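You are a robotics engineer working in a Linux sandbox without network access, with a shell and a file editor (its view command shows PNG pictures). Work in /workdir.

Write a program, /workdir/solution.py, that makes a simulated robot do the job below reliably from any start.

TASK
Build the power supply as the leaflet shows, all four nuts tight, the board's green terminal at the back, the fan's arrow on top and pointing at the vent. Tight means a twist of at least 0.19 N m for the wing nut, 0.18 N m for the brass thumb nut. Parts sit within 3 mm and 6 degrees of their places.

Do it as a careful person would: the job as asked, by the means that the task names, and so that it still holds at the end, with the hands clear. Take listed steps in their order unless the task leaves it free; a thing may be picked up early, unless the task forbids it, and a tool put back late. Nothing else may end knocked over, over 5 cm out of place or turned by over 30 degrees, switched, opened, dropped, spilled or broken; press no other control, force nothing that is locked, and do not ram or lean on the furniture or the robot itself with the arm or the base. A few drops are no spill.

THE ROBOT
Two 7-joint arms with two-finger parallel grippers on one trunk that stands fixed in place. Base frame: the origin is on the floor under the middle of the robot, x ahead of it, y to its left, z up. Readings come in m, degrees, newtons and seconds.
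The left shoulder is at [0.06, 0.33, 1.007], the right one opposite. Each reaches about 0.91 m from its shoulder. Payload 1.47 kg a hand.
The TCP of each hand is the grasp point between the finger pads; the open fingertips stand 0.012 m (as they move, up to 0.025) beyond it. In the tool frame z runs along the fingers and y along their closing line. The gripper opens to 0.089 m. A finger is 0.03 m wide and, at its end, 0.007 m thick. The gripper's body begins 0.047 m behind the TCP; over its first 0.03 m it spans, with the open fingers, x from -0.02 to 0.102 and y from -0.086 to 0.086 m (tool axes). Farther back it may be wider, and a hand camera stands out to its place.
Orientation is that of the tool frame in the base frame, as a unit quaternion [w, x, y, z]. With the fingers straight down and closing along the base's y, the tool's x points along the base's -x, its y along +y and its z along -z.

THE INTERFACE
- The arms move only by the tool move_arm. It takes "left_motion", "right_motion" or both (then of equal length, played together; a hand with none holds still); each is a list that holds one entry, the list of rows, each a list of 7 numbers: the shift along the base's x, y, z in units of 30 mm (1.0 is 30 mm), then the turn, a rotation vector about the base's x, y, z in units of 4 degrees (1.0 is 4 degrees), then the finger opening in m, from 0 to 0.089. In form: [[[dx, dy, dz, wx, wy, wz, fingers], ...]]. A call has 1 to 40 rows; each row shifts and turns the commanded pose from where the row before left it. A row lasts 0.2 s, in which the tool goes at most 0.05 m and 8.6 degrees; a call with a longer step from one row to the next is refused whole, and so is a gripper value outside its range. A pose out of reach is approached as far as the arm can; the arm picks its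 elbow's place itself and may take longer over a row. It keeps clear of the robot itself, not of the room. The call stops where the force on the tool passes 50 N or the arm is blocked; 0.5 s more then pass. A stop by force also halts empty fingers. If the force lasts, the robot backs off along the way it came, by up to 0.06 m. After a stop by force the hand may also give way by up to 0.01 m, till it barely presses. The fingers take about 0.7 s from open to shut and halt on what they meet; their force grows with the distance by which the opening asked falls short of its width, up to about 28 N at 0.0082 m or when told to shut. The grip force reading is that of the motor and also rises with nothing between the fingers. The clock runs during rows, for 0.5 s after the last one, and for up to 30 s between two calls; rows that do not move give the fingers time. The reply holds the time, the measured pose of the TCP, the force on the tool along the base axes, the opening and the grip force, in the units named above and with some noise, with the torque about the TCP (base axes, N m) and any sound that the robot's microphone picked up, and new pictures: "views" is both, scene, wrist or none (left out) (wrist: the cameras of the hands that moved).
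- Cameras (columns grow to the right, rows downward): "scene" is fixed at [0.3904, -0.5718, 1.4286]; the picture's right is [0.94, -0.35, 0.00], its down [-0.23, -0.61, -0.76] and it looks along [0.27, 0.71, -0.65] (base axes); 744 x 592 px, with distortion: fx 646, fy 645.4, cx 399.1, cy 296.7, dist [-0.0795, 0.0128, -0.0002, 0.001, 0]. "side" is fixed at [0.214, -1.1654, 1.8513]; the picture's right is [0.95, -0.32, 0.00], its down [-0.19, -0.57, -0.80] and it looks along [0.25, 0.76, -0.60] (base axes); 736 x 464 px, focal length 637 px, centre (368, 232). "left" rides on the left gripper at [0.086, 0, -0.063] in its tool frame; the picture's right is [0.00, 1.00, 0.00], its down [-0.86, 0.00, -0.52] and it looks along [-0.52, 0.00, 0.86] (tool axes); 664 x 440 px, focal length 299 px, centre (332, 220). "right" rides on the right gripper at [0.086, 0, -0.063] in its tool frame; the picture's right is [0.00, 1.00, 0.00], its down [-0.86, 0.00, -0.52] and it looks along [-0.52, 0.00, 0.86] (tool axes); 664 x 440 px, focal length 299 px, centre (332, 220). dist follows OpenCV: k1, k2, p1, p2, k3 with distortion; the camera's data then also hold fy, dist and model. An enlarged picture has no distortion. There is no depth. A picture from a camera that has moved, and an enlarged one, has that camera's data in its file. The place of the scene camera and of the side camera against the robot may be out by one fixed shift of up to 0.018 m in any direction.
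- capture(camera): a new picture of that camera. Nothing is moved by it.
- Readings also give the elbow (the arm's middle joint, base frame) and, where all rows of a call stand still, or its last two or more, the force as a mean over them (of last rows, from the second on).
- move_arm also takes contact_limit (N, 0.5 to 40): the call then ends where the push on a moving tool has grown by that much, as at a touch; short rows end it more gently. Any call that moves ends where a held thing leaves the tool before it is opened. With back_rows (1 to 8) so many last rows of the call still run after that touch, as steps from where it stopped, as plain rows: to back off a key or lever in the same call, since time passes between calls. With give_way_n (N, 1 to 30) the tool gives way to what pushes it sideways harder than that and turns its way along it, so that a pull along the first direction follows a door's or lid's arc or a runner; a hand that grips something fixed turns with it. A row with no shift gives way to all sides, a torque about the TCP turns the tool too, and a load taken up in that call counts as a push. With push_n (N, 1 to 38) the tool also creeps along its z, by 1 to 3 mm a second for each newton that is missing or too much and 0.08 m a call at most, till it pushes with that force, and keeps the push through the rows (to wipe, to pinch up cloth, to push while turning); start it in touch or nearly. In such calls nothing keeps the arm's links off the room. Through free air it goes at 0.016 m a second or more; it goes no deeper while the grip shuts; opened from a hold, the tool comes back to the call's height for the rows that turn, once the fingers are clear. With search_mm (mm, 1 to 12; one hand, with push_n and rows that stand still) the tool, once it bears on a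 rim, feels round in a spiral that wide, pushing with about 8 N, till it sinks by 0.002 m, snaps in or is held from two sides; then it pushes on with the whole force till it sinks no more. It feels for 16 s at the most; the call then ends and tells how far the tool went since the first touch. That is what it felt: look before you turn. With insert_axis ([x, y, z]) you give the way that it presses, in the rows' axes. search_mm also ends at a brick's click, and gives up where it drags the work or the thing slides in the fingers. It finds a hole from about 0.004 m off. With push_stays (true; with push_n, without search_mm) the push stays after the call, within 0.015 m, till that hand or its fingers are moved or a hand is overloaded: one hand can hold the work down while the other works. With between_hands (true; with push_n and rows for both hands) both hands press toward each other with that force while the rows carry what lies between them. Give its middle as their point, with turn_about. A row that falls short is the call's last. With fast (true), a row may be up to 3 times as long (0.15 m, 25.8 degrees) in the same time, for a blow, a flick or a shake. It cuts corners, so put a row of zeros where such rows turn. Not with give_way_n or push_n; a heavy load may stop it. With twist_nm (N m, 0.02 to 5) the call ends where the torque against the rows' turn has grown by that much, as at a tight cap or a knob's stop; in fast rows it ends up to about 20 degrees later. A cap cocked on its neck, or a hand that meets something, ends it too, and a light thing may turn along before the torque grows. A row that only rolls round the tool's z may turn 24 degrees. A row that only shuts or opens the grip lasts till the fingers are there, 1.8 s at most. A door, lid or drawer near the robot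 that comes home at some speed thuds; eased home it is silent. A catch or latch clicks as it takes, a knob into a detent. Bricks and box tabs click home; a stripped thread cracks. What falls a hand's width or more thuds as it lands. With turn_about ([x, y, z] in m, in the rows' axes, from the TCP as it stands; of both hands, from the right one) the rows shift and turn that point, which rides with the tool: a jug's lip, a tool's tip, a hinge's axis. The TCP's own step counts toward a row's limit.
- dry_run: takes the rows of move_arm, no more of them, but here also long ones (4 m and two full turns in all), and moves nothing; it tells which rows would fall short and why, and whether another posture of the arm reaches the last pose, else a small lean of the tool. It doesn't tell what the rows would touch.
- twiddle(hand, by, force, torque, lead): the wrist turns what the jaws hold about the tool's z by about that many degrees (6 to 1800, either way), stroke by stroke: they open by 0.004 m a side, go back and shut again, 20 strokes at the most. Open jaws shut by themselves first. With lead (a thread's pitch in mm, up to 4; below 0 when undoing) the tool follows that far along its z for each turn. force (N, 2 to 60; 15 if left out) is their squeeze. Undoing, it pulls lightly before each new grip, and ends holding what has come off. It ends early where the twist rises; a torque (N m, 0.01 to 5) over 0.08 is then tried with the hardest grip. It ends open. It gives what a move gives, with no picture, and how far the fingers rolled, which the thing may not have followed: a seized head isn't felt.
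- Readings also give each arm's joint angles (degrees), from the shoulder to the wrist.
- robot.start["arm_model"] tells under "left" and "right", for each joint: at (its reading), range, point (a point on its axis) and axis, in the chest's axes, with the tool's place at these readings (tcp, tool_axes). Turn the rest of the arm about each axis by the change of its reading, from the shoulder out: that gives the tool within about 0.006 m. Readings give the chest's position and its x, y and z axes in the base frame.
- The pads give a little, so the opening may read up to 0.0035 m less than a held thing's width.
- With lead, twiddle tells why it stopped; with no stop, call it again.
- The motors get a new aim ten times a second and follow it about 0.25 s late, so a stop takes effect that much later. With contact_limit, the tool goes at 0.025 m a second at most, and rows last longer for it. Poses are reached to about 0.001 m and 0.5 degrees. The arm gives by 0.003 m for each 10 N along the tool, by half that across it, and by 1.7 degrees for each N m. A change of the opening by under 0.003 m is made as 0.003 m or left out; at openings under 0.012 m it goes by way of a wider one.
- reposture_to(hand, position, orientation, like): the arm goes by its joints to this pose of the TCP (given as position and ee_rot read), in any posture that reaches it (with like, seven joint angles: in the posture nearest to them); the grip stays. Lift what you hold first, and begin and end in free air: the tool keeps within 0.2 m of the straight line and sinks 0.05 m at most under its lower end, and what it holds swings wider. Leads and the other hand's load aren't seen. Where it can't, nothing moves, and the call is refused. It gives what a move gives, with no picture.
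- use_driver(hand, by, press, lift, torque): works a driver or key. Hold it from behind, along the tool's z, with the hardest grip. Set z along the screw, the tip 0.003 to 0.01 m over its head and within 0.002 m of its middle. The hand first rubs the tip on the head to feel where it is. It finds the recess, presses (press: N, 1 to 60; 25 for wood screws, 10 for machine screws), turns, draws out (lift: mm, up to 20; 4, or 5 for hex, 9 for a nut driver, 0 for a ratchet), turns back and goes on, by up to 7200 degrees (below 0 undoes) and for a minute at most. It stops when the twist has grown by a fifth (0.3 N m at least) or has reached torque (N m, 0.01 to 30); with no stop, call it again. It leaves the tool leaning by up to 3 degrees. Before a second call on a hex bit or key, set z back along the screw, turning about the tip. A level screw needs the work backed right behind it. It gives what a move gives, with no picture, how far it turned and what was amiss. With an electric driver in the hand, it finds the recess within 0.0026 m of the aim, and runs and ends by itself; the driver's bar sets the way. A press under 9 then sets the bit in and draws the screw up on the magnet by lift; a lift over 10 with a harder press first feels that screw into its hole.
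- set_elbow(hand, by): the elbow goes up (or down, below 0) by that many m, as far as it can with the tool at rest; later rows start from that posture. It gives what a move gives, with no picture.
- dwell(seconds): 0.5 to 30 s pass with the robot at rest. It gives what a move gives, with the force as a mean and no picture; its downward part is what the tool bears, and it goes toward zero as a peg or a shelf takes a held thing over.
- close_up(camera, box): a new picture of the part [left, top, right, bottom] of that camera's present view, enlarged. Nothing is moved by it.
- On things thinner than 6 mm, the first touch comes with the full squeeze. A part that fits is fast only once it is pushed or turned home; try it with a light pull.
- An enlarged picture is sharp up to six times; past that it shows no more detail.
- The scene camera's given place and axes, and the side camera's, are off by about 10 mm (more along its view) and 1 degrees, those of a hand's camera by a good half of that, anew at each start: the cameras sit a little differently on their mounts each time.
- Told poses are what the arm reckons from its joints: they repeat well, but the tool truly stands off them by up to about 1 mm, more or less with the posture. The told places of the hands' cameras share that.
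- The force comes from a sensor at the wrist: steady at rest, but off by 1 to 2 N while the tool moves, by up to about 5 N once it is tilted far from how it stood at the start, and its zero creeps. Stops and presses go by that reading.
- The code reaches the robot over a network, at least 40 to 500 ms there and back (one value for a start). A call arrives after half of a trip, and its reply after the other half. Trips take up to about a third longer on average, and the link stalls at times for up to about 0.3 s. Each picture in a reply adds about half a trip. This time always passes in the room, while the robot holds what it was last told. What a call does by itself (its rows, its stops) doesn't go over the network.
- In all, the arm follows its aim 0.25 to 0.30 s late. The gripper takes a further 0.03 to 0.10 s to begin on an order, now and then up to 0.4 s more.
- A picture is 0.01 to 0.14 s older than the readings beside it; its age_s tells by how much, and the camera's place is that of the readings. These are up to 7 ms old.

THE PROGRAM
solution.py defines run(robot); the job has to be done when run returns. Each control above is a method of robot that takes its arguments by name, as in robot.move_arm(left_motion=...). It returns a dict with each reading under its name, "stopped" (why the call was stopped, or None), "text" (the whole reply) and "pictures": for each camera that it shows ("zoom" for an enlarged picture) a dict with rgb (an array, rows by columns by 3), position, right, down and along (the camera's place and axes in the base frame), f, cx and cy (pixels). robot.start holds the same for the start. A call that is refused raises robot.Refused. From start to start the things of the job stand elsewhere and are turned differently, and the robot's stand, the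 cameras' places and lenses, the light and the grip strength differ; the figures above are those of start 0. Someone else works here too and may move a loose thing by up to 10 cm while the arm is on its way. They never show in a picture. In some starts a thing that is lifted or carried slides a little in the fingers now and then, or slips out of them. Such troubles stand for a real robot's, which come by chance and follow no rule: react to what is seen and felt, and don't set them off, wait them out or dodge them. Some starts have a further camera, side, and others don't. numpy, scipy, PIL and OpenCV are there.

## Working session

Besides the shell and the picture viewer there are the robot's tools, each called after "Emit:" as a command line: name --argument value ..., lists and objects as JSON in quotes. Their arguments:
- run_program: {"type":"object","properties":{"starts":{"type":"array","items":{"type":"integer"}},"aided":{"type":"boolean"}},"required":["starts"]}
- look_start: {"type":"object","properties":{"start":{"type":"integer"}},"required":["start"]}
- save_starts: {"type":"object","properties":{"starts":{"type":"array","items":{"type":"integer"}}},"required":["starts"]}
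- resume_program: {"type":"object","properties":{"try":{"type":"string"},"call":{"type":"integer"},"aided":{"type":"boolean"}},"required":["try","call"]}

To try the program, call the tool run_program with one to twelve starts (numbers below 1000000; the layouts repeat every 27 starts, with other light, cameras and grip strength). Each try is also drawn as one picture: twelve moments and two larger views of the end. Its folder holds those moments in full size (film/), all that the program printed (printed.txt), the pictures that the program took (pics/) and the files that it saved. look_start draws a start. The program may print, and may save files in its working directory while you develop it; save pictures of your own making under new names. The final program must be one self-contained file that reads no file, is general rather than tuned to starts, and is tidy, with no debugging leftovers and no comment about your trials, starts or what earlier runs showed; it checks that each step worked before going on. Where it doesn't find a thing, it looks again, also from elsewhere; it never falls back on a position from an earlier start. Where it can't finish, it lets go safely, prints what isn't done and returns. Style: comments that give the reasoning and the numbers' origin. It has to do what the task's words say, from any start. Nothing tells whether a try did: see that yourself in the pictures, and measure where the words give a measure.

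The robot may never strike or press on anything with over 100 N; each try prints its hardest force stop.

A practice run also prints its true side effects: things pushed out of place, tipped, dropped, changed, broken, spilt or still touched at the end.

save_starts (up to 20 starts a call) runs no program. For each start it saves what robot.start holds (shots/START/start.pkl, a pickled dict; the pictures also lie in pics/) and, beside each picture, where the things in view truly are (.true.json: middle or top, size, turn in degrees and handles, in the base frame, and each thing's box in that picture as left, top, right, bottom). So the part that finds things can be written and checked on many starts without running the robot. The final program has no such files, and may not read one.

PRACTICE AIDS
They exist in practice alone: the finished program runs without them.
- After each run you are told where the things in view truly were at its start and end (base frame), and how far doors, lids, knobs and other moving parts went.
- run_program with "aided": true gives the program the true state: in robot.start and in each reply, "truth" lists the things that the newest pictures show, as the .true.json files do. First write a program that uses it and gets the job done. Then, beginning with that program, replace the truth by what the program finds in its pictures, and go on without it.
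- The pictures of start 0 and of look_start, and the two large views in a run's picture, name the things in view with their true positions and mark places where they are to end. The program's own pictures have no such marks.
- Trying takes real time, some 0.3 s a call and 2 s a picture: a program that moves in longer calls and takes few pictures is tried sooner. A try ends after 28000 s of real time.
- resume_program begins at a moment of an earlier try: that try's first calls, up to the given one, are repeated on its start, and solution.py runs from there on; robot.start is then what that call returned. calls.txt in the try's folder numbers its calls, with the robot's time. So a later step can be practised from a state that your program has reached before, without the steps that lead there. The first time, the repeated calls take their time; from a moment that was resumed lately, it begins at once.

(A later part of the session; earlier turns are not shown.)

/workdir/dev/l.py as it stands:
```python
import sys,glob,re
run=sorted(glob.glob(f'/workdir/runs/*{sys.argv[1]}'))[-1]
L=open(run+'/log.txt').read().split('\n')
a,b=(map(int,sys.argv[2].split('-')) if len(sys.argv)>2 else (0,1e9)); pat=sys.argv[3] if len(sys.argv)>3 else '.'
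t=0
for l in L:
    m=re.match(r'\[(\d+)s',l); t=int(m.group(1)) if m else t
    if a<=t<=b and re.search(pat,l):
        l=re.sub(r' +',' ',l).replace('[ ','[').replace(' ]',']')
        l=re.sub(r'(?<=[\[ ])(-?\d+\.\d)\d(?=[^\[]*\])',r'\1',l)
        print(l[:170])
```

Emit:
run_program --starts '[190,193,194,209,189,197,198,200,203,211,215,204]' --aided true

```text
start 190: the program ran to its end; ended at 1364 s after 839 calls; force stops 0; side effects: none; picture: runs/019_start190/film.png
truly, at the start (base frame, m): rubber pad middle [0.581, 0.143, 0.764], turned -94.0 degrees; ring transformer middle [0.635, 0.343, 0.763], turned -39.0 degrees; steel clamp disc middle [0.671, 0.137, 0.764], turned -94.0 degrees; rubber pad middle [0.587, 0.242, 0.764], turned -94.0 degrees; ring transformer middle [0.797, 0.331, 0.764], turned -86.0 degrees; steel clamp disc middle [0.677, 0.237, 0.764], turned -94.0 degrees; nylon spacer middle [0.523, 0.024, 0.759], turned 167.0 degrees; nylon spacer middle [0.593, -0.305, 0.759], turned -81.0 degrees; nylon spacer middle [0.558, -0.215, 0.759], turned -14.0 degrees; nylon spacer middle [0.505, -0.3, 0.759], turned -27.0 degrees; rectifier board middle [0.699, -0.296, 0.78], turned -94.0 degrees; cooling fan middle [0.697, -0.372, 0.782], turned 108.0 degrees; wing nut middle [0.559, -0.009, 0.759], turned -112.0 degrees; wing nut middle [0.511, -0.035, 0.759], turned -10.0 degrees; brass thumb nut middle [0.48, -0.181, 0.752], turned 88.0 degrees; brass thumb nut middle [0.472, -0.254, 0.752], turned -96.0 degrees
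truly, at the end (base frame, m): rubber pad middle [0.704, 0.019, 0.761], turned -146.0 degrees; ring transformer middle [0.637, 0.354, 0.762], turned -40.0 degrees; steel clamp disc middle [0.536, -0.125, 0.753], turned -151.0 degrees; rubber pad middle [0.587, 0.242, 0.764], turned -94.0 degrees; ring transformer middle [0.705, 0.019, 0.779], turned 145.0 degrees; steel clamp disc middle [0.774, 0.274, 0.753], turned -83.0 degrees; nylon spacer middle [0.523, 0.024, 0.759], turned 167.0 degrees; nylon spacer middle [0.593, -0.305, 0.759], turned -81.0 degrees; nylon spacer middle [0.558, -0.215, 0.759], turned -14.0 degrees; nylon spacer middle [0.505, -0.3, 0.759], turned -27.0 degrees; rectifier board middle [0.699, -0.296, 0.78], turned -94.0 degrees; cooling fan middle [0.697, -0.371, 0.782], turned 108.0 degrees; wing nut middle [0.559, -0.009, 0.759], turned -112.0 degrees; wing nut middle [0.522, -0.388, 0.759], turned -20.0 degrees; brass thumb nut middle [0.48, -0.181, 0.752], turned 88.0 degrees; brass thumb nut middle [0.472, -0.254, 0.752], turned -96.0 degrees
A setback: there is no way to take the steel disc.
A setback: the fingers missed the steel disc.
A setback: the fingers missed the steel disc.
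A setback: the fingers missed the steel disc.
A setback: the fingers missed the steel disc.
A setback: the fingers missed the steel disc.
A setback: the fingers missed the steel disc.
A setback: the fingers missed the steel disc.
A setback: the fingers missed the steel disc.
A setback: the fingers missed the steel disc.
A setback: the fingers missed the steel disc.
A setback: the fingers missed the steel disc.
A setback: the fingers missed the steel disc.
A setback: the fingers missed the steel disc.
A setback: the fingers missed the steel disc.
A setback: the fingers missed the steel disc.
A setback: the fingers missed the steel disc.
A setback: the fingers missed the steel disc.
A setback: the fingers missed the steel disc.
A setback: the fingers missed the steel disc.
Giving up: no steel disc could be brought to its place.
Not done: steel disc.

start 193: the program ran to its end; ended at 1484 s after 811 calls; force stops 1, the hardest at 50 N; side effects: none; picture: runs/019_start193/film.png
truly, at the start (base frame, m): rubber pad middle [0.574, 0.34, 0.764], turned -85.0 degrees; ring transformer middle [0.806, 0.396, 0.768], turned 173.0 degrees; steel clamp disc middle [0.664, 0.347, 0.764], turned -85.0 degrees; rubber pad middle [0.566, 0.439, 0.764], turned -85.0 degrees; ring transformer middle [0.675, 0.551, 0.764], turned 65.0 degrees; steel clamp disc middle [0.656, 0.446, 0.764], turned -85.0 degrees; nylon spacer middle [0.56, 0.217, 0.759], turned 112.0 degrees; nylon spacer middle [0.627, 0.055, 0.759], turned 4.0 degrees; nylon spacer middle [0.828, 0.089, 0.759], turned -144.0 degrees; nylon spacer middle [0.643, -0.186, 0.759], turned 129.0 degrees; rectifier board middle [0.753, -0.077, 0.78], turned -85.0 degrees; cooling fan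 middle [0.821, -0.191, 0.782], turned 29.0 degrees; wing nut middle [0.51, 0.202, 0.749], turned 55.0 degrees; wing nut middle [0.606, 0.184, 0.759], turned -31.0 degrees; brass thumb nut middle [0.546, 0.107, 0.759], turned -68.0 degrees; brass thumb nut middle [0.56, -0.056, 0.759], turned 42.0 degrees
truly, at the end (base frame, m): rubber pad middle [0.72, 0.158, 0.761], turned -52.0 degrees; ring transformer middle [0.719, 0.158, 0.779], turned 141.0 degrees; steel clamp disc middle [0.575, 0.055, 0.753], turned -109.0 degrees; rubber pad middle [0.567, 0.439, 0.764], turned -85.0 degrees; ring transformer middle [0.674, 0.565, 0.762], turned 65.0 degrees; steel clamp disc middle [0.656, 0.446, 0.764], turned -85.0 degrees; nylon spacer middle [0.56, 0.217, 0.759], turned 112.0 degrees; nylon spacer middle [0.627, 0.055, 0.759], turned 4.0 degrees; nylon spacer middle [0.828, 0.089, 0.759], turned -144.0 degrees; nylon spacer middle [0.643, -0.186, 0.759], turned 129.0 degrees; rectifier board middle [0.753, -0.077, 0.78], turned -85.0 degrees; cooling fan middle [0.821, -0.191, 0.782], turned 29.0 degrees; wing nut middle [0.51, 0.201, 0.749], turned 57.0 degrees; wing nut middle [0.608, 0.182, 0.759], turned -31.0 degrees; brass thumb nut middle [0.546, 0.107, 0.759], turned -68.0 degrees; brass thumb nut middle [0.56, -0.056, 0.759], turned 42.0 degrees
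A setback: there is no way to take the steel disc.
A setback: the steel disc slipped out of the fingers.
A setback: the fingers missed the steel disc.
A setback: the fingers missed the steel disc.
A setback: the fingers missed the steel disc.
A setback: the fingers missed the steel disc.
A setback: the fingers missed the steel disc.
A setback: the fingers missed the steel disc.
A setback: the fingers missed the steel disc.
A setback: the fingers missed the steel disc.
A setback: the fingers missed the steel disc.
A setback: the fingers missed the steel disc.
A setback: the fingers missed the steel disc.
A setback: the fingers missed the steel disc.
A setback: the fingers missed the steel disc.
A setback: the fingers missed the steel disc.
A setback: the fingers missed the steel disc.
A setback: the fingers missed the steel disc.
A setback: the fingers missed the steel disc.
A setback: the fingers missed the steel disc.
A setback: the fingers missed the steel disc.
A setback: the fingers missed the steel disc.
A setback: the fingers missed the steel disc.
Giving up: no steel disc could be brought to its place.
Not done: steel disc.

start 194: the program ran to its end; ended at 1220 s after 625 calls; force stops 0; side effects: none; picture: runs/019_start194/film.png
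truly, at the start (base frame, m): rubber pad middle [0.591, 0.33, 0.764], turned -86.0 degrees; ring transformer middle [0.754, 0.362, 0.768], turned 91.0 degrees; steel clamp disc middle [0.681, 0.337, 0.764], turned -86.0 degrees; rubber pad middle [0.584, 0.43, 0.764], turned -86.0 degrees; ring transformer middle [0.806, 0.48, 0.768], turned -113.0 degrees; steel clamp disc middle [0.674, 0.436, 0.764], turned -86.0 degrees; nylon spacer middle [0.613, -0.271, 0.759], turned -86.0 degrees; nylon spacer middle [0.568, -0.133, 0.759], turned 139.0 degrees; nylon spacer middle [0.834, -0.193, 0.759], turned -106.0 degrees; nylon spacer middle [0.658, -0.09, 0.759], turned 68.0 degrees; rectifier board middle [0.766, -0.088, 0.78], turned -86.0 degrees; cooling fan middle [0.764, -0.24, 0.782], turned 69.0 degrees; wing nut middle [0.518, 0.282, 0.749], turned 80.0 degrees; wing nut middle [0.522, 0.143, 0.748], turned 48.0 degrees; brass thumb nut middle [0.543, 0.094, 0.759], turned -50.0 degrees; brass thumb nut middle [0.544, 0.027, 0.759], turned -169.0 degrees
truly, at the end (base frame, m): rubber pad middle [0.592, 0.33, 0.764], turned -86.0 degrees; ring transformer middle [0.754, 0.362, 0.768], turned 91.0 degrees; steel clamp disc middle [0.681, 0.337, 0.764], turned -86.0 degrees; rubber pad middle [0.585, 0.43, 0.764], turned -86.0 degrees; ring transformer middle [0.806, 0.48, 0.768], turned -113.0 degrees; steel clamp disc middle [0.674, 0.436, 0.764], turned -86.0 degrees; nylon spacer middle [0.613, -0.271, 0.759], turned -86.0 degrees; nylon spacer middle [0.568, -0.132, 0.759], turned 139.0 degrees; nylon spacer middle [0.834, -0.193, 0.759], turned -106.0 degrees; nylon spacer middle [0.658, -0.09, 0.759], turned 68.0 degrees; rectifier board middle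 [0.767, -0.088, 0.78], turned -86.0 degrees; cooling fan middle [0.764, -0.24, 0.782], turned 69.0 degrees; wing nut middle [0.663, -0.201, 0.759], turned 157.0 degrees; wing nut middle [0.577, 0.2, 0.759], turned -116.0 degrees; brass thumb nut middle [0.543, 0.094, 0.759], turned -50.0 degrees; brass thumb nut middle [0.544, 0.027, 0.759], turned -169.0 degrees
A setback: the wing nut slipped out of the fingers.
A setback: there is no way to take the wing nut.
A setback: the fingers missed the wing nut.
A setback: the fingers missed the wing nut.
A setback: the fingers missed the wing nut.
A setback: the fingers missed the wing nut.
A setback: the fingers missed the wing nut.
Giving up: test over.
Not done: wing nut.

start 209: the program ran to its end; ended at 1004 s after 500 calls; force stops 0; side effects: none; picture: runs/019_start209/film.png
truly, at the start (base frame, m): rubber pad middle [0.533, 0.059, 0.764], turned -102.0 degrees; ring transformer middle [0.756, 0.085, 0.768], turned 25.0 degrees; steel clamp disc middle [0.621, 0.04, 0.764], turned -102.0 degrees; rubber pad middle [0.554, 0.157, 0.764], turned -102.0 degrees; ring transformer middle [0.721, 0.225, 0.764], turned -64.0 degrees; steel clamp disc middle [0.642, 0.138, 0.764], turned -102.0 degrees; nylon spacer middle [0.45, -0.124, 0.759], turned -174.0 degrees; nylon spacer middle [0.5, -0.464, 0.759], turned -64.0 degrees; nylon spacer middle [0.372, -0.549, 0.746], turned -15.0 degrees; nylon spacer middle [0.576, -0.459, 0.759], turned 36.0 degrees; rectifier board middle [0.585, -0.392, 0.78], turned -102.0 degrees; cooling fan middle [0.587, -0.53, 0.782], turned -75.0 degrees; wing nut middle [0.435, -0.032, 0.749], turned 25.0 degrees; wing nut middle [0.463, -0.087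, 0.759], turned 145.0 degrees; brass thumb nut middle [0.393, -0.209, 0.751], turned 76.0 degrees; brass thumb nut middle [0.393, -0.317, 0.759], turned 179.0 degrees
truly, at the end (base frame, m): rubber pad middle [0.533, 0.059, 0.764], turned -102.0 degrees; ring transformer middle [0.756, 0.085, 0.768], turned 25.0 degrees; steel clamp disc middle [0.621, 0.04, 0.764], turned -102.0 degrees; rubber pad middle [0.554, 0.157, 0.764], turned -102.0 degrees; ring transformer middle [0.721, 0.23, 0.763], turned -63.0 degrees; steel clamp disc middle [0.642, 0.138, 0.764], turned -102.0 degrees; nylon spacer middle [0.45, -0.124, 0.759], turned -174.0 degrees; nylon spacer middle [0.5, -0.464, 0.759], turned -64.0 degrees; nylon spacer middle [0.372, -0.549, 0.746], turned -15.0 degrees; nylon spacer middle [0.577, -0.459, 0.759], turned 36.0 degrees; rectifier board middle [0.585, -0.392, 0.78], turned -102.0 degrees; cooling fan middle [0.587, -0.53, 0.782], turned -75.0 degrees; wing nut middle [0.463, -0.198, 0.758], turned -57.0 degrees; wing nut middle [0.414, -0.432, 0.758], turned -110.0 degrees; brass thumb nut middle [0.393, -0.209, 0.75], turned 74.0 degrees; brass thumb nut middle [0.393, -0.317, 0.759], turned 179.0 degrees
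A setback: there is no way to take the wing nut.
A setback: there is no way to take the wing nut.
A setback: there is no way to take the wing nut.
A setback: there is no way to take the wing nut.
A setback: there is no way to take the wing nut.
A setback: there is no way to take the wing nut.
A setback: there is no way to take the wing nut.
A setback: there is no way to take the wing nut.
A setback: there is no way to take the wing nut.
A setback: there is no way to take the wing nut.
A setback: there is no way to take the wing nut.
A setback: the fingers missed the wing nut.
A setback: there is no way to take the wing nut.
A setback: the wing nut is not where it was.
Giving up: test over.
Not done: wing nut.

start 189: the program ran to its end; ended at 1880 s after 964 calls; force stops 0; side effects: none; picture: runs/019_start189/film.png
truly, at the start (base frame, m): rubber pad middle [0.574, 0.279, 0.764], turned -88.0 degrees; ring transformer middle [0.741, 0.262, 0.768], turned 4.0 degrees; steel clamp disc middle [0.664, 0.282, 0.764], turned -88.0 degrees; rubber pad middle [0.571, 0.379, 0.764], turned -88.0 degrees; ring transformer middle [0.782, 0.483, 0.765], turned -32.0 degrees; steel clamp disc middle [0.661, 0.382, 0.764], turned -88.0 degrees; nylon spacer middle [0.548, -0.141, 0.759], turned -112.0 degrees; nylon spacer middle [0.676, -0.206, 0.759], turned -12.0 degrees; nylon spacer middle [0.556, -0.186, 0.759], turned 16.0 degrees; nylon spacer middle [0.662, -0.251, 0.759], turned 39.0 degrees; rectifier board middle [0.732, -0.147, 0.78], turned -88.0 degrees; cooling fan middle [0.852, -0.191, 0.777], turned 79.0 degrees; wing nut middle [0.534, 0.21, 0.759], turned -118.0 degrees; wing nut middle [0.593, 0.101, 0.759], turned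 -81.0 degrees; brass thumb nut middle [0.542, 0.01, 0.759], turned 118.0 degrees; brass thumb nut middle [0.555, -0.058, 0.759], turned -3.0 degrees
truly, at the end (base frame, m): rubber pad middle [0.707, 0.168, 0.761], turned -129.0 degrees; ring transformer middle [0.707, 0.168, 0.779], turned -20.0 degrees; steel clamp disc middle [0.707, 0.168, 0.796], turned -122.0 degrees; rubber pad middle [0.709, 0.09, 0.761], turned -147.0 degrees; ring transformer middle [0.709, 0.09, 0.779], turned -156.0 degrees; steel clamp disc middle [0.709, 0.09, 0.796], turned -93.0 degrees; nylon spacer middle [0.757, -0.015, 0.767], turned -147.0 degrees; nylon spacer middle [0.664, 0.036, 0.767], turned 55.0 degrees; nylon spacer middle [0.756, 0.037, 0.767], turned 21.0 degrees; nylon spacer middle [0.666, -0.017, 0.767], turned 74.0 degrees; rectifier board middle [0.71, 0.011, 0.79], turned -89.0 degrees; cooling fan middle [0.713, -0.059, 0.79], turned -88.0 degrees; wing nut middle [0.708, 0.09, 0.806], turned 160.0 degrees; wing nut middle [0.706, 0.168, 0.806], turned -20.0 degrees; brass thumb nut middle [0.757, -0.015, 0.783], turned 59.0 degrees; brass thumb nut middle [0.664, 0.035, 0.783], turned 34.0 degrees
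A setback: the fingers missed the wing nut.
The power supply is built.

start 197: the program ran to its end; ended at 1446 s after 892 calls; force stops 0; side effects: none; picture: runs/019_start197/film.png
truly, at the start (base frame, m): rubber pad middle [0.561, 0.205, 0.764], turned -92.0 degrees; ring transformer middle [0.521, 0.4, 0.766], turned -1.0 degrees; steel clamp disc middle [0.651, 0.202, 0.764], turned -92.0 degrees; rubber pad middle [0.565, 0.305, 0.764], turned -92.0 degrees; ring transformer middle [0.771, 0.345, 0.768], turned 169.0 degrees; steel clamp disc middle [0.655, 0.302, 0.764], turned -92.0 degrees; nylon spacer middle [0.79, -0.025, 0.759], turned 95.0 degrees; nylon spacer middle [0.51, -0.384, 0.759], turned 131.0 degrees; nylon spacer middle [0.436, -0.375, 0.747], turned -58.0 degrees; nylon spacer middle [0.576, -0.125, 0.759], turned 41.0 degrees; rectifier board middle [0.691, -0.23, 0.78], turned -92.0 degrees; cooling fan middle [0.666, -0.382, 0.782], turned 31.0 degrees; wing nut middle [0.576, 0.101, 0.759], turned 116.0 degrees; wing nut middle [0.503, 0.032, 0.759], turned -96.0 degrees; brass thumb nut middle [0.558, -0.059, 0.759], turned -76.0 degrees; brass thumb nut middle [0.513, -0.162, 0.759], turned -172.0 degrees
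truly, at the end (base frame, m): rubber pad middle [0.689, 0.086, 0.761], turned -140.0 degrees; ring transformer middle [0.687, 0.008, 0.779], turned -151.0 degrees; steel clamp disc middle [0.69, 0.087, 0.796], turned -121.0 degrees; rubber pad middle [0.686, 0.008, 0.761], turned -144.0 degrees; ring transformer middle [0.689, 0.086, 0.779], turned 126.0 degrees; steel clamp disc middle [0.686, 0.008, 0.796], turned -97.0 degrees; nylon spacer middle [0.638, -0.043, 0.767], turned 85.0 degrees; nylon spacer middle [0.729, -0.048, 0.767], turned -107.0 degrees; nylon spacer middle [0.635, -0.096, 0.767], turned -14.0 degrees; nylon spacer middle [0.727, -0.099, 0.767], turned 25.0 degrees; rectifier board middle [0.682, -0.071, 0.79], turned -93.0 degrees; cooling fan middle [0.68, -0.142, 0.79], turned -93.0 degrees; wing nut middle [0.689, 0.086, 0.806], turned 157.0 degrees; wing nut middle [0.686, 0.008, 0.806], turned 15.0 degrees; brass thumb nut middle [0.727, -0.1, 0.783], turned -94.0 degrees; brass thumb nut middle [0.638, -0.044, 0.783], turned -164.0 degrees
A setback: the steel disc slipped out of the fingers.
The power supply is built.

start 198: the program ran to its end; ended at 519 s after 235 calls; force stops 0; side effects: none; picture: runs/019_start198/film.png
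truly, at the start (base frame, m): rubber pad middle [0.508, 0.219, 0.764], turned -88.0 degrees; ring transformer middle [0.693, 0.224, 0.768], turned -88.0 degrees; steel clamp disc middle [0.598, 0.222, 0.764], turned -88.0 degrees; rubber pad middle [0.505, 0.319, 0.764], turned -88.0 degrees; ring transformer middle [0.555, 0.421, 0.764], turned 58.0 degrees; steel clamp disc middle [0.595, 0.321, 0.764], turned -88.0 degrees; nylon spacer middle [0.463, -0.344, 0.759], turned 61.0 degrees; nylon spacer middle [0.491, -0.139, 0.759], turned -37.0 degrees; nylon spacer middle [0.482, -0.219, 0.759], turned 42.0 degrees; nylon spacer middle [0.627, -0.381, 0.759], turned -171.0 degrees; rectifier board middle [0.665, -0.207, 0.78], turned -88.0 degrees; cooling fan middle [0.632, -0.328, 0.782], turned -29.0 degrees; wing nut middle [0.432, 0.112, 0.75], turned -11.0 degrees; wing nut middle [0.502, 0.059, 0.761], turned 2.0 degrees; brass thumb nut middle [0.482, -0.027, 0.759], turned 137.0 degrees; brass thumb nut middle [0.433, -0.141, 0.747], turned -50.0 degrees
truly, at the end (base frame, m): rubber pad middle [0.508, 0.219, 0.764], turned -88.0 degrees; ring transformer middle [0.693, 0.224, 0.768], turned -88.0 degrees; steel clamp disc middle [0.598, 0.222, 0.764], turned -88.0 degrees; rubber pad middle [0.505, 0.319, 0.764], turned -88.0 degrees; ring transformer middle [0.555, 0.421, 0.764], turned 58.0 degrees; steel clamp disc middle [0.595, 0.321, 0.764], turned -88.0 degrees; nylon spacer middle [0.635, -0.12, 0.767], turned 158.0 degrees; nylon spacer middle [0.692, -0.075, 0.767], turned -48.0 degrees; nylon spacer middle [0.598, -0.026, 0.767], turned 81.0 degrees; nylon spacer middle [0.627, -0.381, 0.759], turned -171.0 degrees; rectifier board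 middle [0.665, -0.207, 0.78], turned -88.0 degrees; cooling fan middle [0.632, -0.328, 0.782], turned -29.0 degrees; wing nut middle [0.432, 0.112, 0.75], turned -11.0 degrees; wing nut middle [0.502, 0.059, 0.761], turned 2.0 degrees; brass thumb nut middle [0.482, -0.027, 0.759], turned 137.0 degrees; brass thumb nut middle [0.433, -0.141, 0.747], turned -50.0 degrees
A setback: the spacer slipped out of the fingers.
A setback: there is no way to take the spacer.
A setback: there is no way to take the spacer.
A setback: there is no way to take the spacer.
A setback: there is no way to take the spacer.
A setback: there is no way to take the spacer.
A setback: there is no way to take the spacer.
A setback: there is no way to take the spacer.
A setback: there is no way to take the spacer.
A setback: there is no way to take the spacer.
A setback: there is no way to take the spacer.
A setback: there is no way to take the spacer.
A setback: there is no way to take the spacer.
A setback: there is no way to take the spacer.
A setback: there is no way to take the spacer.
A setback: there is no way to take the spacer.
Giving up: no spacer could be brought to its place.
Not done: spacer, spacer, board, thumb nut, thumb nut, rubber pad, rubber pad, transformer, transformer, steel disc, steel disc, wing nut, wing nut, fan.

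start 200: the program ran to its end; ended at 1388 s after 822 calls; force stops 0; side effects: none; picture: runs/019_start200/film.png
truly, at the start (base frame, m): rubber pad middle [0.562, 0.222, 0.764], turned -99.0 degrees; ring transformer middle [0.777, 0.175, 0.768], turned -135.0 degrees; steel clamp disc middle [0.651, 0.208, 0.764], turned -99.0 degrees; rubber pad middle [0.577, 0.321, 0.764], turned -99.0 degrees; ring transformer middle [0.784, 0.277, 0.768], turned -171.0 degrees; steel clamp disc middle [0.666, 0.307, 0.764], turned -99.0 degrees; nylon spacer middle [0.477, 0.091, 0.759], turned 169.0 degrees; nylon spacer middle [0.537, -0.092, 0.759], turned 152.0 degrees; nylon spacer middle [0.471, -0.368, 0.759], turned 60.0 degrees; nylon spacer middle [0.743, -0.239, 0.747], turned -154.0 degrees; rectifier board middle [0.64, -0.225, 0.78], turned -99.0 degrees; cooling fan middle [0.583, -0.318, 0.782], turned 59.0 degrees; wing nut middle [0.499, 0.123, 0.759], turned 126.0 degrees; wing nut middle [0.528, 0.065, 0.761], turned -9.0 degrees; brass thumb nut middle [0.543, -0.044, 0.759], turned -144.0 degrees; brass thumb nut middle [0.45, -0.153, 0.759], turned -17.0 degrees
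truly, at the end (base frame, m): rubber pad middle [0.672, 0.089, 0.761], turned -122.0 degrees; ring transformer middle [0.672, 0.089, 0.779], turned 163.0 degrees; steel clamp disc middle [0.673, 0.089, 0.796], turned -90.0 degrees; rubber pad middle [0.661, 0.011, 0.761], turned 169.0 degrees; ring transformer middle [0.661, 0.012, 0.779], turned 100.0 degrees; steel clamp disc middle [0.661, 0.011, 0.796], turned -120.0 degrees; nylon spacer middle [0.698, -0.048, 0.767], turned 117.0 degrees; nylon spacer middle [0.69, -0.1, 0.767], turned -156.0 degrees; nylon spacer middle [0.599, -0.086, 0.767], turned 148.0 degrees; nylon spacer middle [0.607, -0.034, 0.767], turned -62.0 degrees; rectifier board middle [0.649, -0.067, 0.79], turned -99.0 degrees; cooling fan middle [0.638, -0.137, 0.79], turned -99.0 degrees; wing nut middle [0.66, 0.012, 0.806], turned 151.0 degrees; wing nut middle [0.672, 0.089, 0.806], turned 15.0 degrees; brass thumb nut middle [0.69, -0.1, 0.783], turned 99.0 degrees; brass thumb nut middle [0.607, -0.035, 0.783], turned 17.0 degrees
The power supply is built.

start 203: the program ran to its end; ended at 1882 s after 1116 calls; force stops 0; side effects: none; picture: runs/019_start203/film.png
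truly, at the start (base frame, m): rubber pad middle [0.517, 0.359, 0.764], turned -85.0 degrees; ring transformer middle [0.701, 0.377, 0.768], turned -85.0 degrees; steel clamp disc middle [0.606, 0.368, 0.764], turned -85.0 degrees; rubber pad middle [0.507, 0.459, 0.764], turned -85.0 degrees; ring transformer middle [0.751, 0.547, 0.765], turned 0.0 degrees; steel clamp disc middle [0.597, 0.467, 0.764], turned -85.0 degrees; nylon spacer middle [0.463, 0.104, 0.747], turned -95.0 degrees; nylon spacer middle [0.626, -0.14, 0.759], turned 43.0 degrees; nylon spacer middle [0.491, -0.098, 0.759], turned -112.0 degrees; nylon spacer middle [0.563, 0.107, 0.759], turned 53.0 degrees; rectifier board middle [0.702, -0.055, 0.78], turned -85.0 degrees; cooling fan middle [0.734, -0.149, 0.782], turned 63.0 degrees; wing nut middle [0.536, 0.299, 0.759], turned 88.0 degrees; wing nut middle [0.523, 0.235, 0.759], turned 78.0 degrees; brass thumb nut middle [0.511, 0.119, 0.759], turned -61.0 degrees; brass thumb nut middle [0.516, -0.012, 0.759], turned 162.0 degrees
truly, at the end (base frame, m): rubber pad middle [0.658, 0.258, 0.761], turned -165.0 degrees; ring transformer middle [0.659, 0.257, 0.779], turned -168.0 degrees; steel clamp disc middle [0.659, 0.259, 0.796], turned -92.0 degrees; rubber pad middle [0.665, 0.18, 0.761], turned -133.0 degrees; ring transformer middle [0.665, 0.18, 0.779], turned -62.0 degrees; steel clamp disc middle [0.666, 0.181, 0.796], turned -107.0 degrees; nylon spacer middle [0.716, 0.13, 0.767], turned -143.0 degrees; nylon spacer middle [0.629, 0.071, 0.767], turned 117.0 degrees; nylon spacer middle [0.721, 0.078, 0.767], turned -175.0 degrees; nylon spacer middle [0.625, 0.123, 0.767], turned 19.0 degrees; rectifier board middle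 [0.673, 0.1, 0.79], turned -85.0 degrees; cooling fan middle [0.679, 0.031, 0.79], turned -85.0 degrees; wing nut middle [0.665, 0.18, 0.806], turned 140.0 degrees; wing nut middle [0.658, 0.258, 0.806], turned -162.0 degrees; brass thumb nut middle [0.721, 0.079, 0.783], turned -68.0 degrees; brass thumb nut middle [0.624, 0.122, 0.783], turned -150.0 degrees
A setback: there is no way to take the spacer.
The power supply is built.

start 211: the program ran to its end; ended at 1548 s after 912 calls; force stops 0; side effects: none; picture: runs/019_start211/film.png
truly, at the start (base frame, m): rubber pad middle [0.506, 0.346, 0.764], turned -75.0 degrees; ring transformer middle [0.691, 0.419, 0.768], turned 49.0 degrees; steel clamp disc middle [0.593, 0.369, 0.764], turned -75.0 degrees; rubber pad middle [0.481, 0.443, 0.764], turned -75.0 degrees; ring transformer middle [0.688, 0.552, 0.768], turned -6.0 degrees; steel clamp disc middle [0.568, 0.465, 0.764], turned -75.0 degrees; nylon spacer middle [0.593, -0.124, 0.759], turned 0.0 degrees; nylon spacer middle [0.598, -0.23, 0.759], turned -170.0 degrees; nylon spacer middle [0.759, -0.194, 0.759], turned -170.0 degrees; nylon spacer middle [0.692, -0.219, 0.759], turned 171.0 degrees; rectifier board middle [0.754, -0.034, 0.78], turned -75.0 degrees; cooling fan middle [0.825, -0.138, 0.782], turned 10.0 degrees; wing nut middle [0.492, 0.264, 0.759], turned -2.0 degrees; wing nut middle [0.551, 0.207, 0.759], turned 16.0 degrees; brass thumb nut middle [0.528, 0.049, 0.759], turned 168.0 degrees; brass thumb nut middle [0.552, 0.008, 0.759], turned -74.0 degrees
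truly, at the end (base frame, m): rubber pad middle [0.662, 0.269, 0.761], turned -81.0 degrees; ring transformer middle [0.662, 0.269, 0.779], turned 0.0 degrees; steel clamp disc middle [0.661, 0.269, 0.796], turned -105.0 degrees; rubber pad middle [0.682, 0.193, 0.761], turned -113.0 degrees; ring transformer middle [0.682, 0.193, 0.779], turned -62.0 degrees; steel clamp disc middle [0.681, 0.193, 0.796], turned -123.0 degrees; nylon spacer middle [0.752, 0.102, 0.767], turned 0.0 degrees; nylon spacer middle [0.65, 0.13, 0.767], turned -131.0 degrees; nylon spacer middle [0.663, 0.079, 0.767], turned 162.0 degrees; nylon spacer middle [0.739, 0.152, 0.767], turned -99.0 degrees; rectifier board middle [0.701, 0.116, 0.79], turned -76.0 degrees; cooling fan middle [0.718, 0.048, 0.79], turned -76.0 degrees; wing nut middle [0.681, 0.193, 0.806], turned 0.0 degrees; wing nut middle [0.661, 0.269, 0.806], turned -174.0 degrees; brass thumb nut middle [0.65, 0.129, 0.783], turned -167.0 degrees; brass thumb nut middle [0.752, 0.102, 0.783], turned -40.0 degrees
A setback: the fingers missed the spacer.
A setback: the spacer is not where it was.
The power supply is built.

start 215: the program ran to its end; ended at 1637 s after 930 calls; force stops 0; side effects: none; picture: runs/019_start215/film.png
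truly, at the start (base frame, m): rubber pad middle [0.582, 0.19, 0.764], turned -103.0 degrees; ring transformer middle [0.79, 0.341, 0.766], turned -170.0 degrees; steel clamp disc middle [0.669, 0.17, 0.764], turned -103.0 degrees; rubber pad middle [0.603, 0.288, 0.764], turned -103.0 degrees; ring transformer middle [0.815, 0.169, 0.768], turned 170.0 degrees; steel clamp disc middle [0.691, 0.268, 0.764], turned -103.0 degrees; nylon spacer middle [0.576, -0.356, 0.759], turned 141.0 degrees; nylon spacer middle [0.5, -0.124, 0.759], turned 95.0 degrees; nylon spacer middle [0.44, -0.132, 0.759], turned 8.0 degrees; nylon spacer middle [0.659, -0.39, 0.759], turned 153.0 degrees; rectifier board middle [0.629, -0.261, 0.78], turned -103.0 degrees; cooling fan middle [0.72, -0.361, 0.779], turned 99.0 degrees; wing nut middle [0.487, 0.135, 0.751], turned -58.0 degrees; wing nut middle [0.521, 0.055, 0.759], turned -79.0 degrees; brass thumb nut middle [0.464, -0.021, 0.759], turned -177.0 degrees; brass thumb nut middle [0.435, -0.188, 0.759], turned 99.0 degrees
truly, at the end (base frame, m): rubber pad middle [0.684, 0.05, 0.761], turned -170.0 degrees; ring transformer middle [0.667, -0.026, 0.779], turned 74.0 degrees; steel clamp disc middle [0.683, 0.05, 0.796], turned -78.0 degrees; rubber pad middle [0.666, -0.027, 0.761], turned -168.0 degrees; ring transformer middle [0.683, 0.051, 0.779], turned 103.0 degrees; steel clamp disc middle [0.667, -0.026, 0.796], turned -128.0 degrees; nylon spacer middle [0.61, -0.069, 0.767], turned -147.0 degrees; nylon spacer middle [0.688, -0.14, 0.767], turned 74.0 degrees; nylon spacer middle [0.7, -0.089, 0.767], turned 92.0 degrees; nylon spacer middle [0.599, -0.12, 0.767], turned -166.0 degrees; rectifier board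 middle [0.649, -0.105, 0.79], turned -103.0 degrees; cooling fan middle [0.634, -0.172, 0.79], turned -102.0 degrees; wing nut middle [0.667, -0.026, 0.806], turned 168.0 degrees; wing nut middle [0.684, 0.05, 0.806], turned 149.0 degrees; brass thumb nut middle [0.688, -0.14, 0.783], turned 130.0 degrees; brass thumb nut middle [0.61, -0.069, 0.783], turned 139.0 degrees
A setback: the fingers missed the wing nut.
The power supply is built.

start 204: the program ran to its end; ended at 2171 s after 1088 calls; force stops 0; side effects: none; picture: runs/019_start204/film.png
truly, at the start (base frame, m): rubber pad middle [0.471, 0.464, 0.764], turned -75.0 degrees; ring transformer middle [0.649, 0.497, 0.768], turned 68.0 degrees; steel clamp disc middle [0.558, 0.487, 0.764], turned -75.0 degrees; rubber pad middle [0.445, 0.56, 0.764], turned -75.0 degrees; ring transformer middle [0.616, 0.628, 0.768], turned 47.0 degrees; steel clamp disc middle [0.532, 0.584, 0.764], turned -75.0 degrees; nylon spacer middle [0.783, -0.049, 0.759], turned 19.0 degrees; nylon spacer middle [0.755, 0.033, 0.759], turned 31.0 degrees; nylon spacer middle [0.645, -0.007, 0.759], turned -175.0 degrees; nylon spacer middle [0.516, -0.009, 0.747], turned 41.0 degrees; rectifier board middle [0.722, 0.086, 0.78], turned -75.0 degrees; cooling fan middle [0.704, 0.001, 0.782], turned -47.0 degrees; wing nut middle [0.422, 0.355, 0.749], turned 81.0 degrees; wing nut middle [0.483, 0.31, 0.759], turned 159.0 degrees; brass thumb nut middle [0.468, 0.164, 0.751], turned -10.0 degrees; brass thumb nut middle [0.503, 0.123, 0.759], turned 80.0 degrees
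truly, at the end (base frame, m): rubber pad middle [0.625, 0.387, 0.761], turned -167.0 degrees; ring transformer middle [0.625, 0.387, 0.779], turned 7.0 degrees; steel clamp disc middle [0.625, 0.387, 0.796], turned -56.0 degrees; rubber pad middle [0.646, 0.311, 0.761], turned 176.0 degrees; ring transformer middle [0.645, 0.31, 0.779], turned -22.0 degrees; steel clamp disc middle [0.646, 0.311, 0.796], turned -90.0 degrees; nylon spacer middle [0.628, 0.197, 0.767], turned 3.0 degrees; nylon spacer middle [0.615, 0.248, 0.767], turned -1.0 degrees; nylon spacer middle [0.716, 0.221, 0.767], turned 135.0 degrees; nylon spacer middle [0.704, 0.271, 0.767], turned 48.0 degrees; rectifier board middle [0.666, 0.234, 0.79], turned -76.0 degrees; cooling fan middle [0.684, 0.166, 0.79], turned -75.0 degrees; wing nut middle [0.645, 0.311, 0.806], turned -158.0 degrees; wing nut middle [0.625, 0.386, 0.806], turned 175.0 degrees; brass thumb nut middle [0.614, 0.247, 0.783], turned -25.0 degrees; brass thumb nut middle [0.717, 0.22, 0.783], turned 81.0 degrees
A setback: the fingers missed the wing nut.
The power supply is built.
```

```bash
cd /workdir; for s in 190 193; do echo == $s; python dev/l.py 019_start$s 0-9999 'plan|take|lower' | awk '/plan/{p=$0} /lower/{l=$0} /take/{print p; print l; print $0}' | cut -c1-120 | sed 's/^\[[0-9]*s //' | paste - - - | sed -E 's/plan [a-z ]* (left|right)/\1/; s/final [A-Za-z]* give [0-9]*//; s/\tc[0-9]* p[0-9]*\]//g; s/None//' | head -22; done; grep -n 'force' runs/019_start193/trace.txt | grep -iv 'contact' | cut -c1-250 | head
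```

```text
== 190
c88 p49] left 0.66  grip [56.] [0.7] tilt 15 15 spare 224.60 lower [-0.2 0.4 -0.5] [0.2 0.6 0.8]  take rubber pad width 56.00 54.40 force [0.3 0.5 0.7]
c107 p52] left 2.60  grip [56.] [2.6] tilt 0 0 spare 66.83 lower [-0.0 -0.6 0.2] [0.6 0.5 2.]  take rubber pad width 56.00 54.10 force [-1.1 1.7 6.]
c137 p56] right 2.22  grip [56.] [2.6] tilt 0 0 spare 195.50 lower [0.3 -0.0 0.0] [-0.1 0.2 0.6]  take rubber pad width 56.00 55.60 force [1. -0.4 3.3]
c157 p59] right 2.27  grip [56.] [2.6] tilt 0 0 spare 253.60 lower [0.1 0.2 0.3] [-0.2 0.3 0.3]  take rubber pad width 56.00 55.30 force [-1.6 0. 4.4]
c183 p62] left 4.10  grip [56.] [2.8] tilt 0 0 spare 74.93 lower [-0.2 0.0 0.4] [0.7 -0.6 1.5]  take rubber pad width 56.00 55.30 force [-1.1 1.7 6.]
c204 p65] left 0.65  grip [60.] [0.1] tilt 17 30 spare 47.97 lower [0.4 -0.0 0.0] [1. 0.7 0.4]  take transformer width 60.00 59.20 force [1.9 0.8 0.5]
c247 p71] left 1.01  grip [48.] [0.7] tilt 16 15 spare 137.84 lower [0.0 -0.0 -0.0] [0.6 0.6 0.9]  take steel disc width 48.00 47.30 force [0.7 0.5 0.8]
c247 p71] left 1.01  grip [48.] [0.7] tilt 16 15 spare 137.84 lower [0.1 0.1 0.3] [-0.2 0.9 2.4]  TROUBLE there is no way to take the steel disc
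c291 p82] left 1.26  grip [48.] [0.7] tilt 17 15 spare 162.27 lower [-0.5 0.1 -0.2] [0.5 0.7 0.5]  take steel disc width 48.00 47.60 force [0.5 0.7 0.5]
c315 p85] left 3.50  grip [48.] [2.8] tilt 2 0 spare 23.07 lower [0.1 -0.6 0.7] [0.1 0.4 1.7]  take steel disc width 48.00 0.00 force [1.6 -0.1 6.8]
c330 p87] left 2.99  grip [48.] [2.6] tilt 2 0 spare 15.03 lower [0.1 -0.5 0.7] [0.7 -0.1 2.2]  take steel disc width 48.00 0.00 force [0.1 2. 8.1]
c342 p89] left 3.55  grip [48.] [2.8] tilt 2 0 spare 23.19 lower [0.3 -0.1 0.6] [1. 0.6 2.4]  take steel disc width 48.00 0.00 force [0.5 -0.1 6.8]
c354 p91] left 3.08  grip [48.] [2.6] tilt 2 0 spare 15.12 lower [0.1 -0.1 0.7] [0.5 0.3 1.5]  take steel disc width 48.00 0.00 force [0.6 0.6 7.6]
c369 p93] left 3.52  grip [48.] [2.8] tilt 2 0 spare 23.51 lower [0.0 0.4 0.8] [0.3 0.3 2.]  take steel disc width 48.00 0.00 force [1.4 1.5 7.2]
c381 p95] left 4.14  grip [48.] [2.8] tilt 2 0 spare 23.49 lower [0.2 0.0 0.6] [0.4 0.1 1.9]  take steel disc width 48.00 0.00 force [-0.2 1.3 7.8]
c409 p100] left 16.83  grip [48.] [2.8] tilt 12 12 spare 38.02 lower [-0.0 -1.0 1.0] [0.7 0.3 2.2] stopped in row 5 ( take steel disc width 48.00 0.00 force [0.6 3.4 6.5]
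c424 p102] left 16.80  grip [48.] [2.8] tilt 12 12 spare 32.72 lower [-0.0 -0.0 0.9] [0.3 1.2 1.5]  take steel disc width 48.00 46.40 force [1.2 0.3 2.5]
c447 p105] left 3.77  grip [48.] [2.8] tilt 2 0 spare 85.13 lower [-0.0 -0.7 0.9] [0.9 0.6 0.4] stopped in row 5 ( take steel disc width 48.00 0.00 force [-1. -0.3 6.6]
c481 p111] right 17.06  grip [28.8] [3.5] tilt 5 5 spare 187.46 lower [0.0 0.0 -0.3] [-0.3 -0.2 0.2]  take wing nut width 28.80 18.00 force [-0.4 -0.1 0.2]
c514 p116] left 3.87  grip [48.] [2.8] tilt 2 0 spare 82.16 lower [0.0 0.0 0.6] [1.1 0.9 1.7]  take steel disc width 48.00 0.00 force [0.5 1.7 8.6]
c552 p123] left 4.81  grip [48.] [2.8] tilt 2 0 spare 52.98 lower [0.1 0.5 0.9] [1.5 -0.3 0.4]  take steel disc width 48.00 0.00 force [0.2 0.9 7.6]
c584 p129] left 4.98  grip [48.] [2.8] tilt 2 0 spare 51.96 lower [0.1 -0.5 0.7] [0.9 0. 2.3]  take steel disc width 48.00 0.00 force [0.4 1.6 7.9]
== 193
c79 p40] right 2.89  grip [56.] [0.7] tilt 45 45 spare 15.36 lower [-0.0 -0.1 -0.3] [-0.1 -0.2 0.4]  take rubber pad width 56.00 55.60 force [-0.3 -0.1 0.4]
c102 p43] right 2.50  grip [56.] [2.6] tilt 0 0 spare 40.83 lower [0.0 -0.1 0.3] [-0.2 -0.4 0.]  take rubber pad width 56.00 54.70 force [-1.6 -0.5 3.1]
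c124 p46] right 2.54  grip [56.] [2.6] tilt 0 0 spare 104.20 lower [0.4 0.2 0.4] [-0.3 0. 0.1]  take rubber pad width 56.00 55.90 force [-0.5 0.9 3.1]
c147 p49] right 2.58  grip [56.] [2.6] tilt 0 0 spare 40.85 lower [0.1 0.1 0.0] [-0.3 -0.1 0.]  take rubber pad width 56.00 55.30 force [-1.4 -0.6 3.2]
c169 p52] right 9.30  grip [56.] [2.6] tilt 0 0 spare 41.25 lower [-0.0 0.1 -0.0] [-0.6 -0.3 0.3] stopped in row 5 ( take rubber pad width 56.00 55.60 force [-1.4 -0.2 3.6]
c194 p55] left 3.59  grip [56.] [2.8] tilt 0 0 spare 26.97 lower [-0.0 0.0 -0.0] [0.1 -0.4 0.2]  take rubber pad width 56.00 55.60 force [0.1 -0.1 2.2]
c219 p58] left 0.32  grip [60.] [0.1] tilt 30 30 spare 64.60 lower [0. 0.0 -0.4] [0. -0.2 0.2]  take transformer width 60.00 58.80 force [0.2 -0.4 0.2]
c244 p61] left 0.61  grip [48.] [0.7] tilt 1 0 spare 110.62 lower [-0.1 0.0 0.0] [0.7 -0.4 0.4]  take steel disc width 48.00 47.90 force [0.6 -0.4 0.4]
c244 p61] left 0.61  grip [48.] [0.7] tilt 1 0 spare 110.62 lower [0.2 0.0 0.1] [0.3 -0.5 0.1]  TROUBLE there is no way to take the steel disc
c297 p82] right 2.62  grip [48.] [2.6] tilt 2 0 spare 112.20 lower [0.4 0.3 0.5] [-0.7 -0.6 1.4]  take steel disc width 48.00 47.30 force [1. 0.3 0.2]
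c316 p87] right 2.60  grip [48.] [2.6] tilt 2 0 spare 110.68 lower [0.0 -0.1 0.5] [-0.2 -0.1 0.2] stopped in row 5 ( take steel disc width 48.00 0.00 force [-2.9 1. 6.3]
c328 p89] right 2.61  grip [48.] [2.6] tilt 2 0 spare 110.17 lower [0.6 0.5 0.4] [-0.7 0.3 1.4]  take steel disc width 48.00 0.00 force [2.3 -1.9 6.8]
c340 p91] right 2.42  grip [48.] [2.6] tilt 2 0 spare 110.59 lower [-0.4 -0.0 0.7] [0.1 -0.1 0.]  take steel disc width 48.00 0.00 force [0.4 -0.6 6.6]
c354 p93] right 2.56  grip [48.] [2.6] tilt 2 0 spare 110.06 lower [0.2 -0.2 0.8] [0. 0. 0.3]  take steel disc width 48.00 0.00 force [0.9 -2.4 6.1]
c367 p95] right 2.39  grip [48.] [2.6] tilt 2 0 spare 112.84 lower [0.5 0.4 0.5] [-0.1 -0.2 1.1]  take steel disc width 48.00 0.00 force [-1.3 -0.8 7.6]
c385 p97] left 3.67  grip [48.] [2.6] tilt 2 0 spare 141.24 lower [0.2 -0.7 -0.2] [0.4 -0.4 0.7]  take steel disc width 48.00 0.00 force [1.2 -1.8 6.3]
c410 p102] left 3.94  grip [48.] [2.6] tilt 1 0 spare 141.01 lower [0.1 -0.0 -0.1] [0.2 -0.6 1.4]  take steel disc width 48.00 0.00 force [-1.2 0.3 8.3]
c435 p107] left 3.19  grip [48.] [2.6] tilt 0 0 spare 141.63 lower [-0.0 -0.0 -0.2] [0.5 -1.3 1.1]  take steel disc width 48.00 0.00 force [-0.3 1. 7.7]
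c460 p112] left 3.25  grip [48.] [2.6] tilt 1 0 spare 140.25 lower [-0.3 0.2 0.2] [0.4 -0.6 0.7]  take steel disc width 48.00 0.00 force [-0.2 -1. 6.8]
c488 p117] left 3.43  grip [48.] [2.6] tilt 1 0 spare 139.58 lower [0.0 0.0 0.0] [0.3 -0.5 0.6]  take steel disc width 48.00 0.00 force [-0.9 -0.8 8.1]
c514 p122] left 3.20  grip [48.] [2.6] tilt 0 0 spare 138.17 lower [0.0 -0.2 0.7] [0.3 -0.5 0.6]  take steel disc width 48.00 0.00 force [2.2 2. 6.7]
c542 p127] left 3.34  grip [48.] [2.6] tilt 1 0 spare 140.26 lower [0.1 -0.2 -0.4] [0.5 -0.5 1.1]  take steel disc width 48.00 0.00 force [0. -0.4 8.2]
116:c173 364.4 r move 5 [ 728.8 -209.4  771.2] err [-0.   0.2 -0. ] w66.0 g0.2 F [-0.6 -0.3  0.3] T [ 0.06 -0.08 -0.01] [ 9 55  2 67 -2 58 -8] stopped in row 5 (right hand): the force on the tool changed by as much as was asked; the 
213:c302 641.2 r move 2 [561.4  30.8 776. ] err [ 2.4 -1.1  3.3] w47.3 g0.4 F [1.  0.3 0.2] T [-0.04  0.1   0.03] [33 41  3 92 -3 46  6] stopped in row 1 (right hand): the force on the tool passed its limit at 50 N (the reading
226:c320 685.2 r move 5 [559.5  32.  773.3] err [ 0.1 -0.1  0.6] w58.0 g0.0 F [-0.2 -0.1  0.2] T [ 0.03 -0.03 -0.01] [ 35  41   0  92   1  45 -31] stopped in row 5 (right hand): the force on the tool changed by as much as was asked; the 
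```

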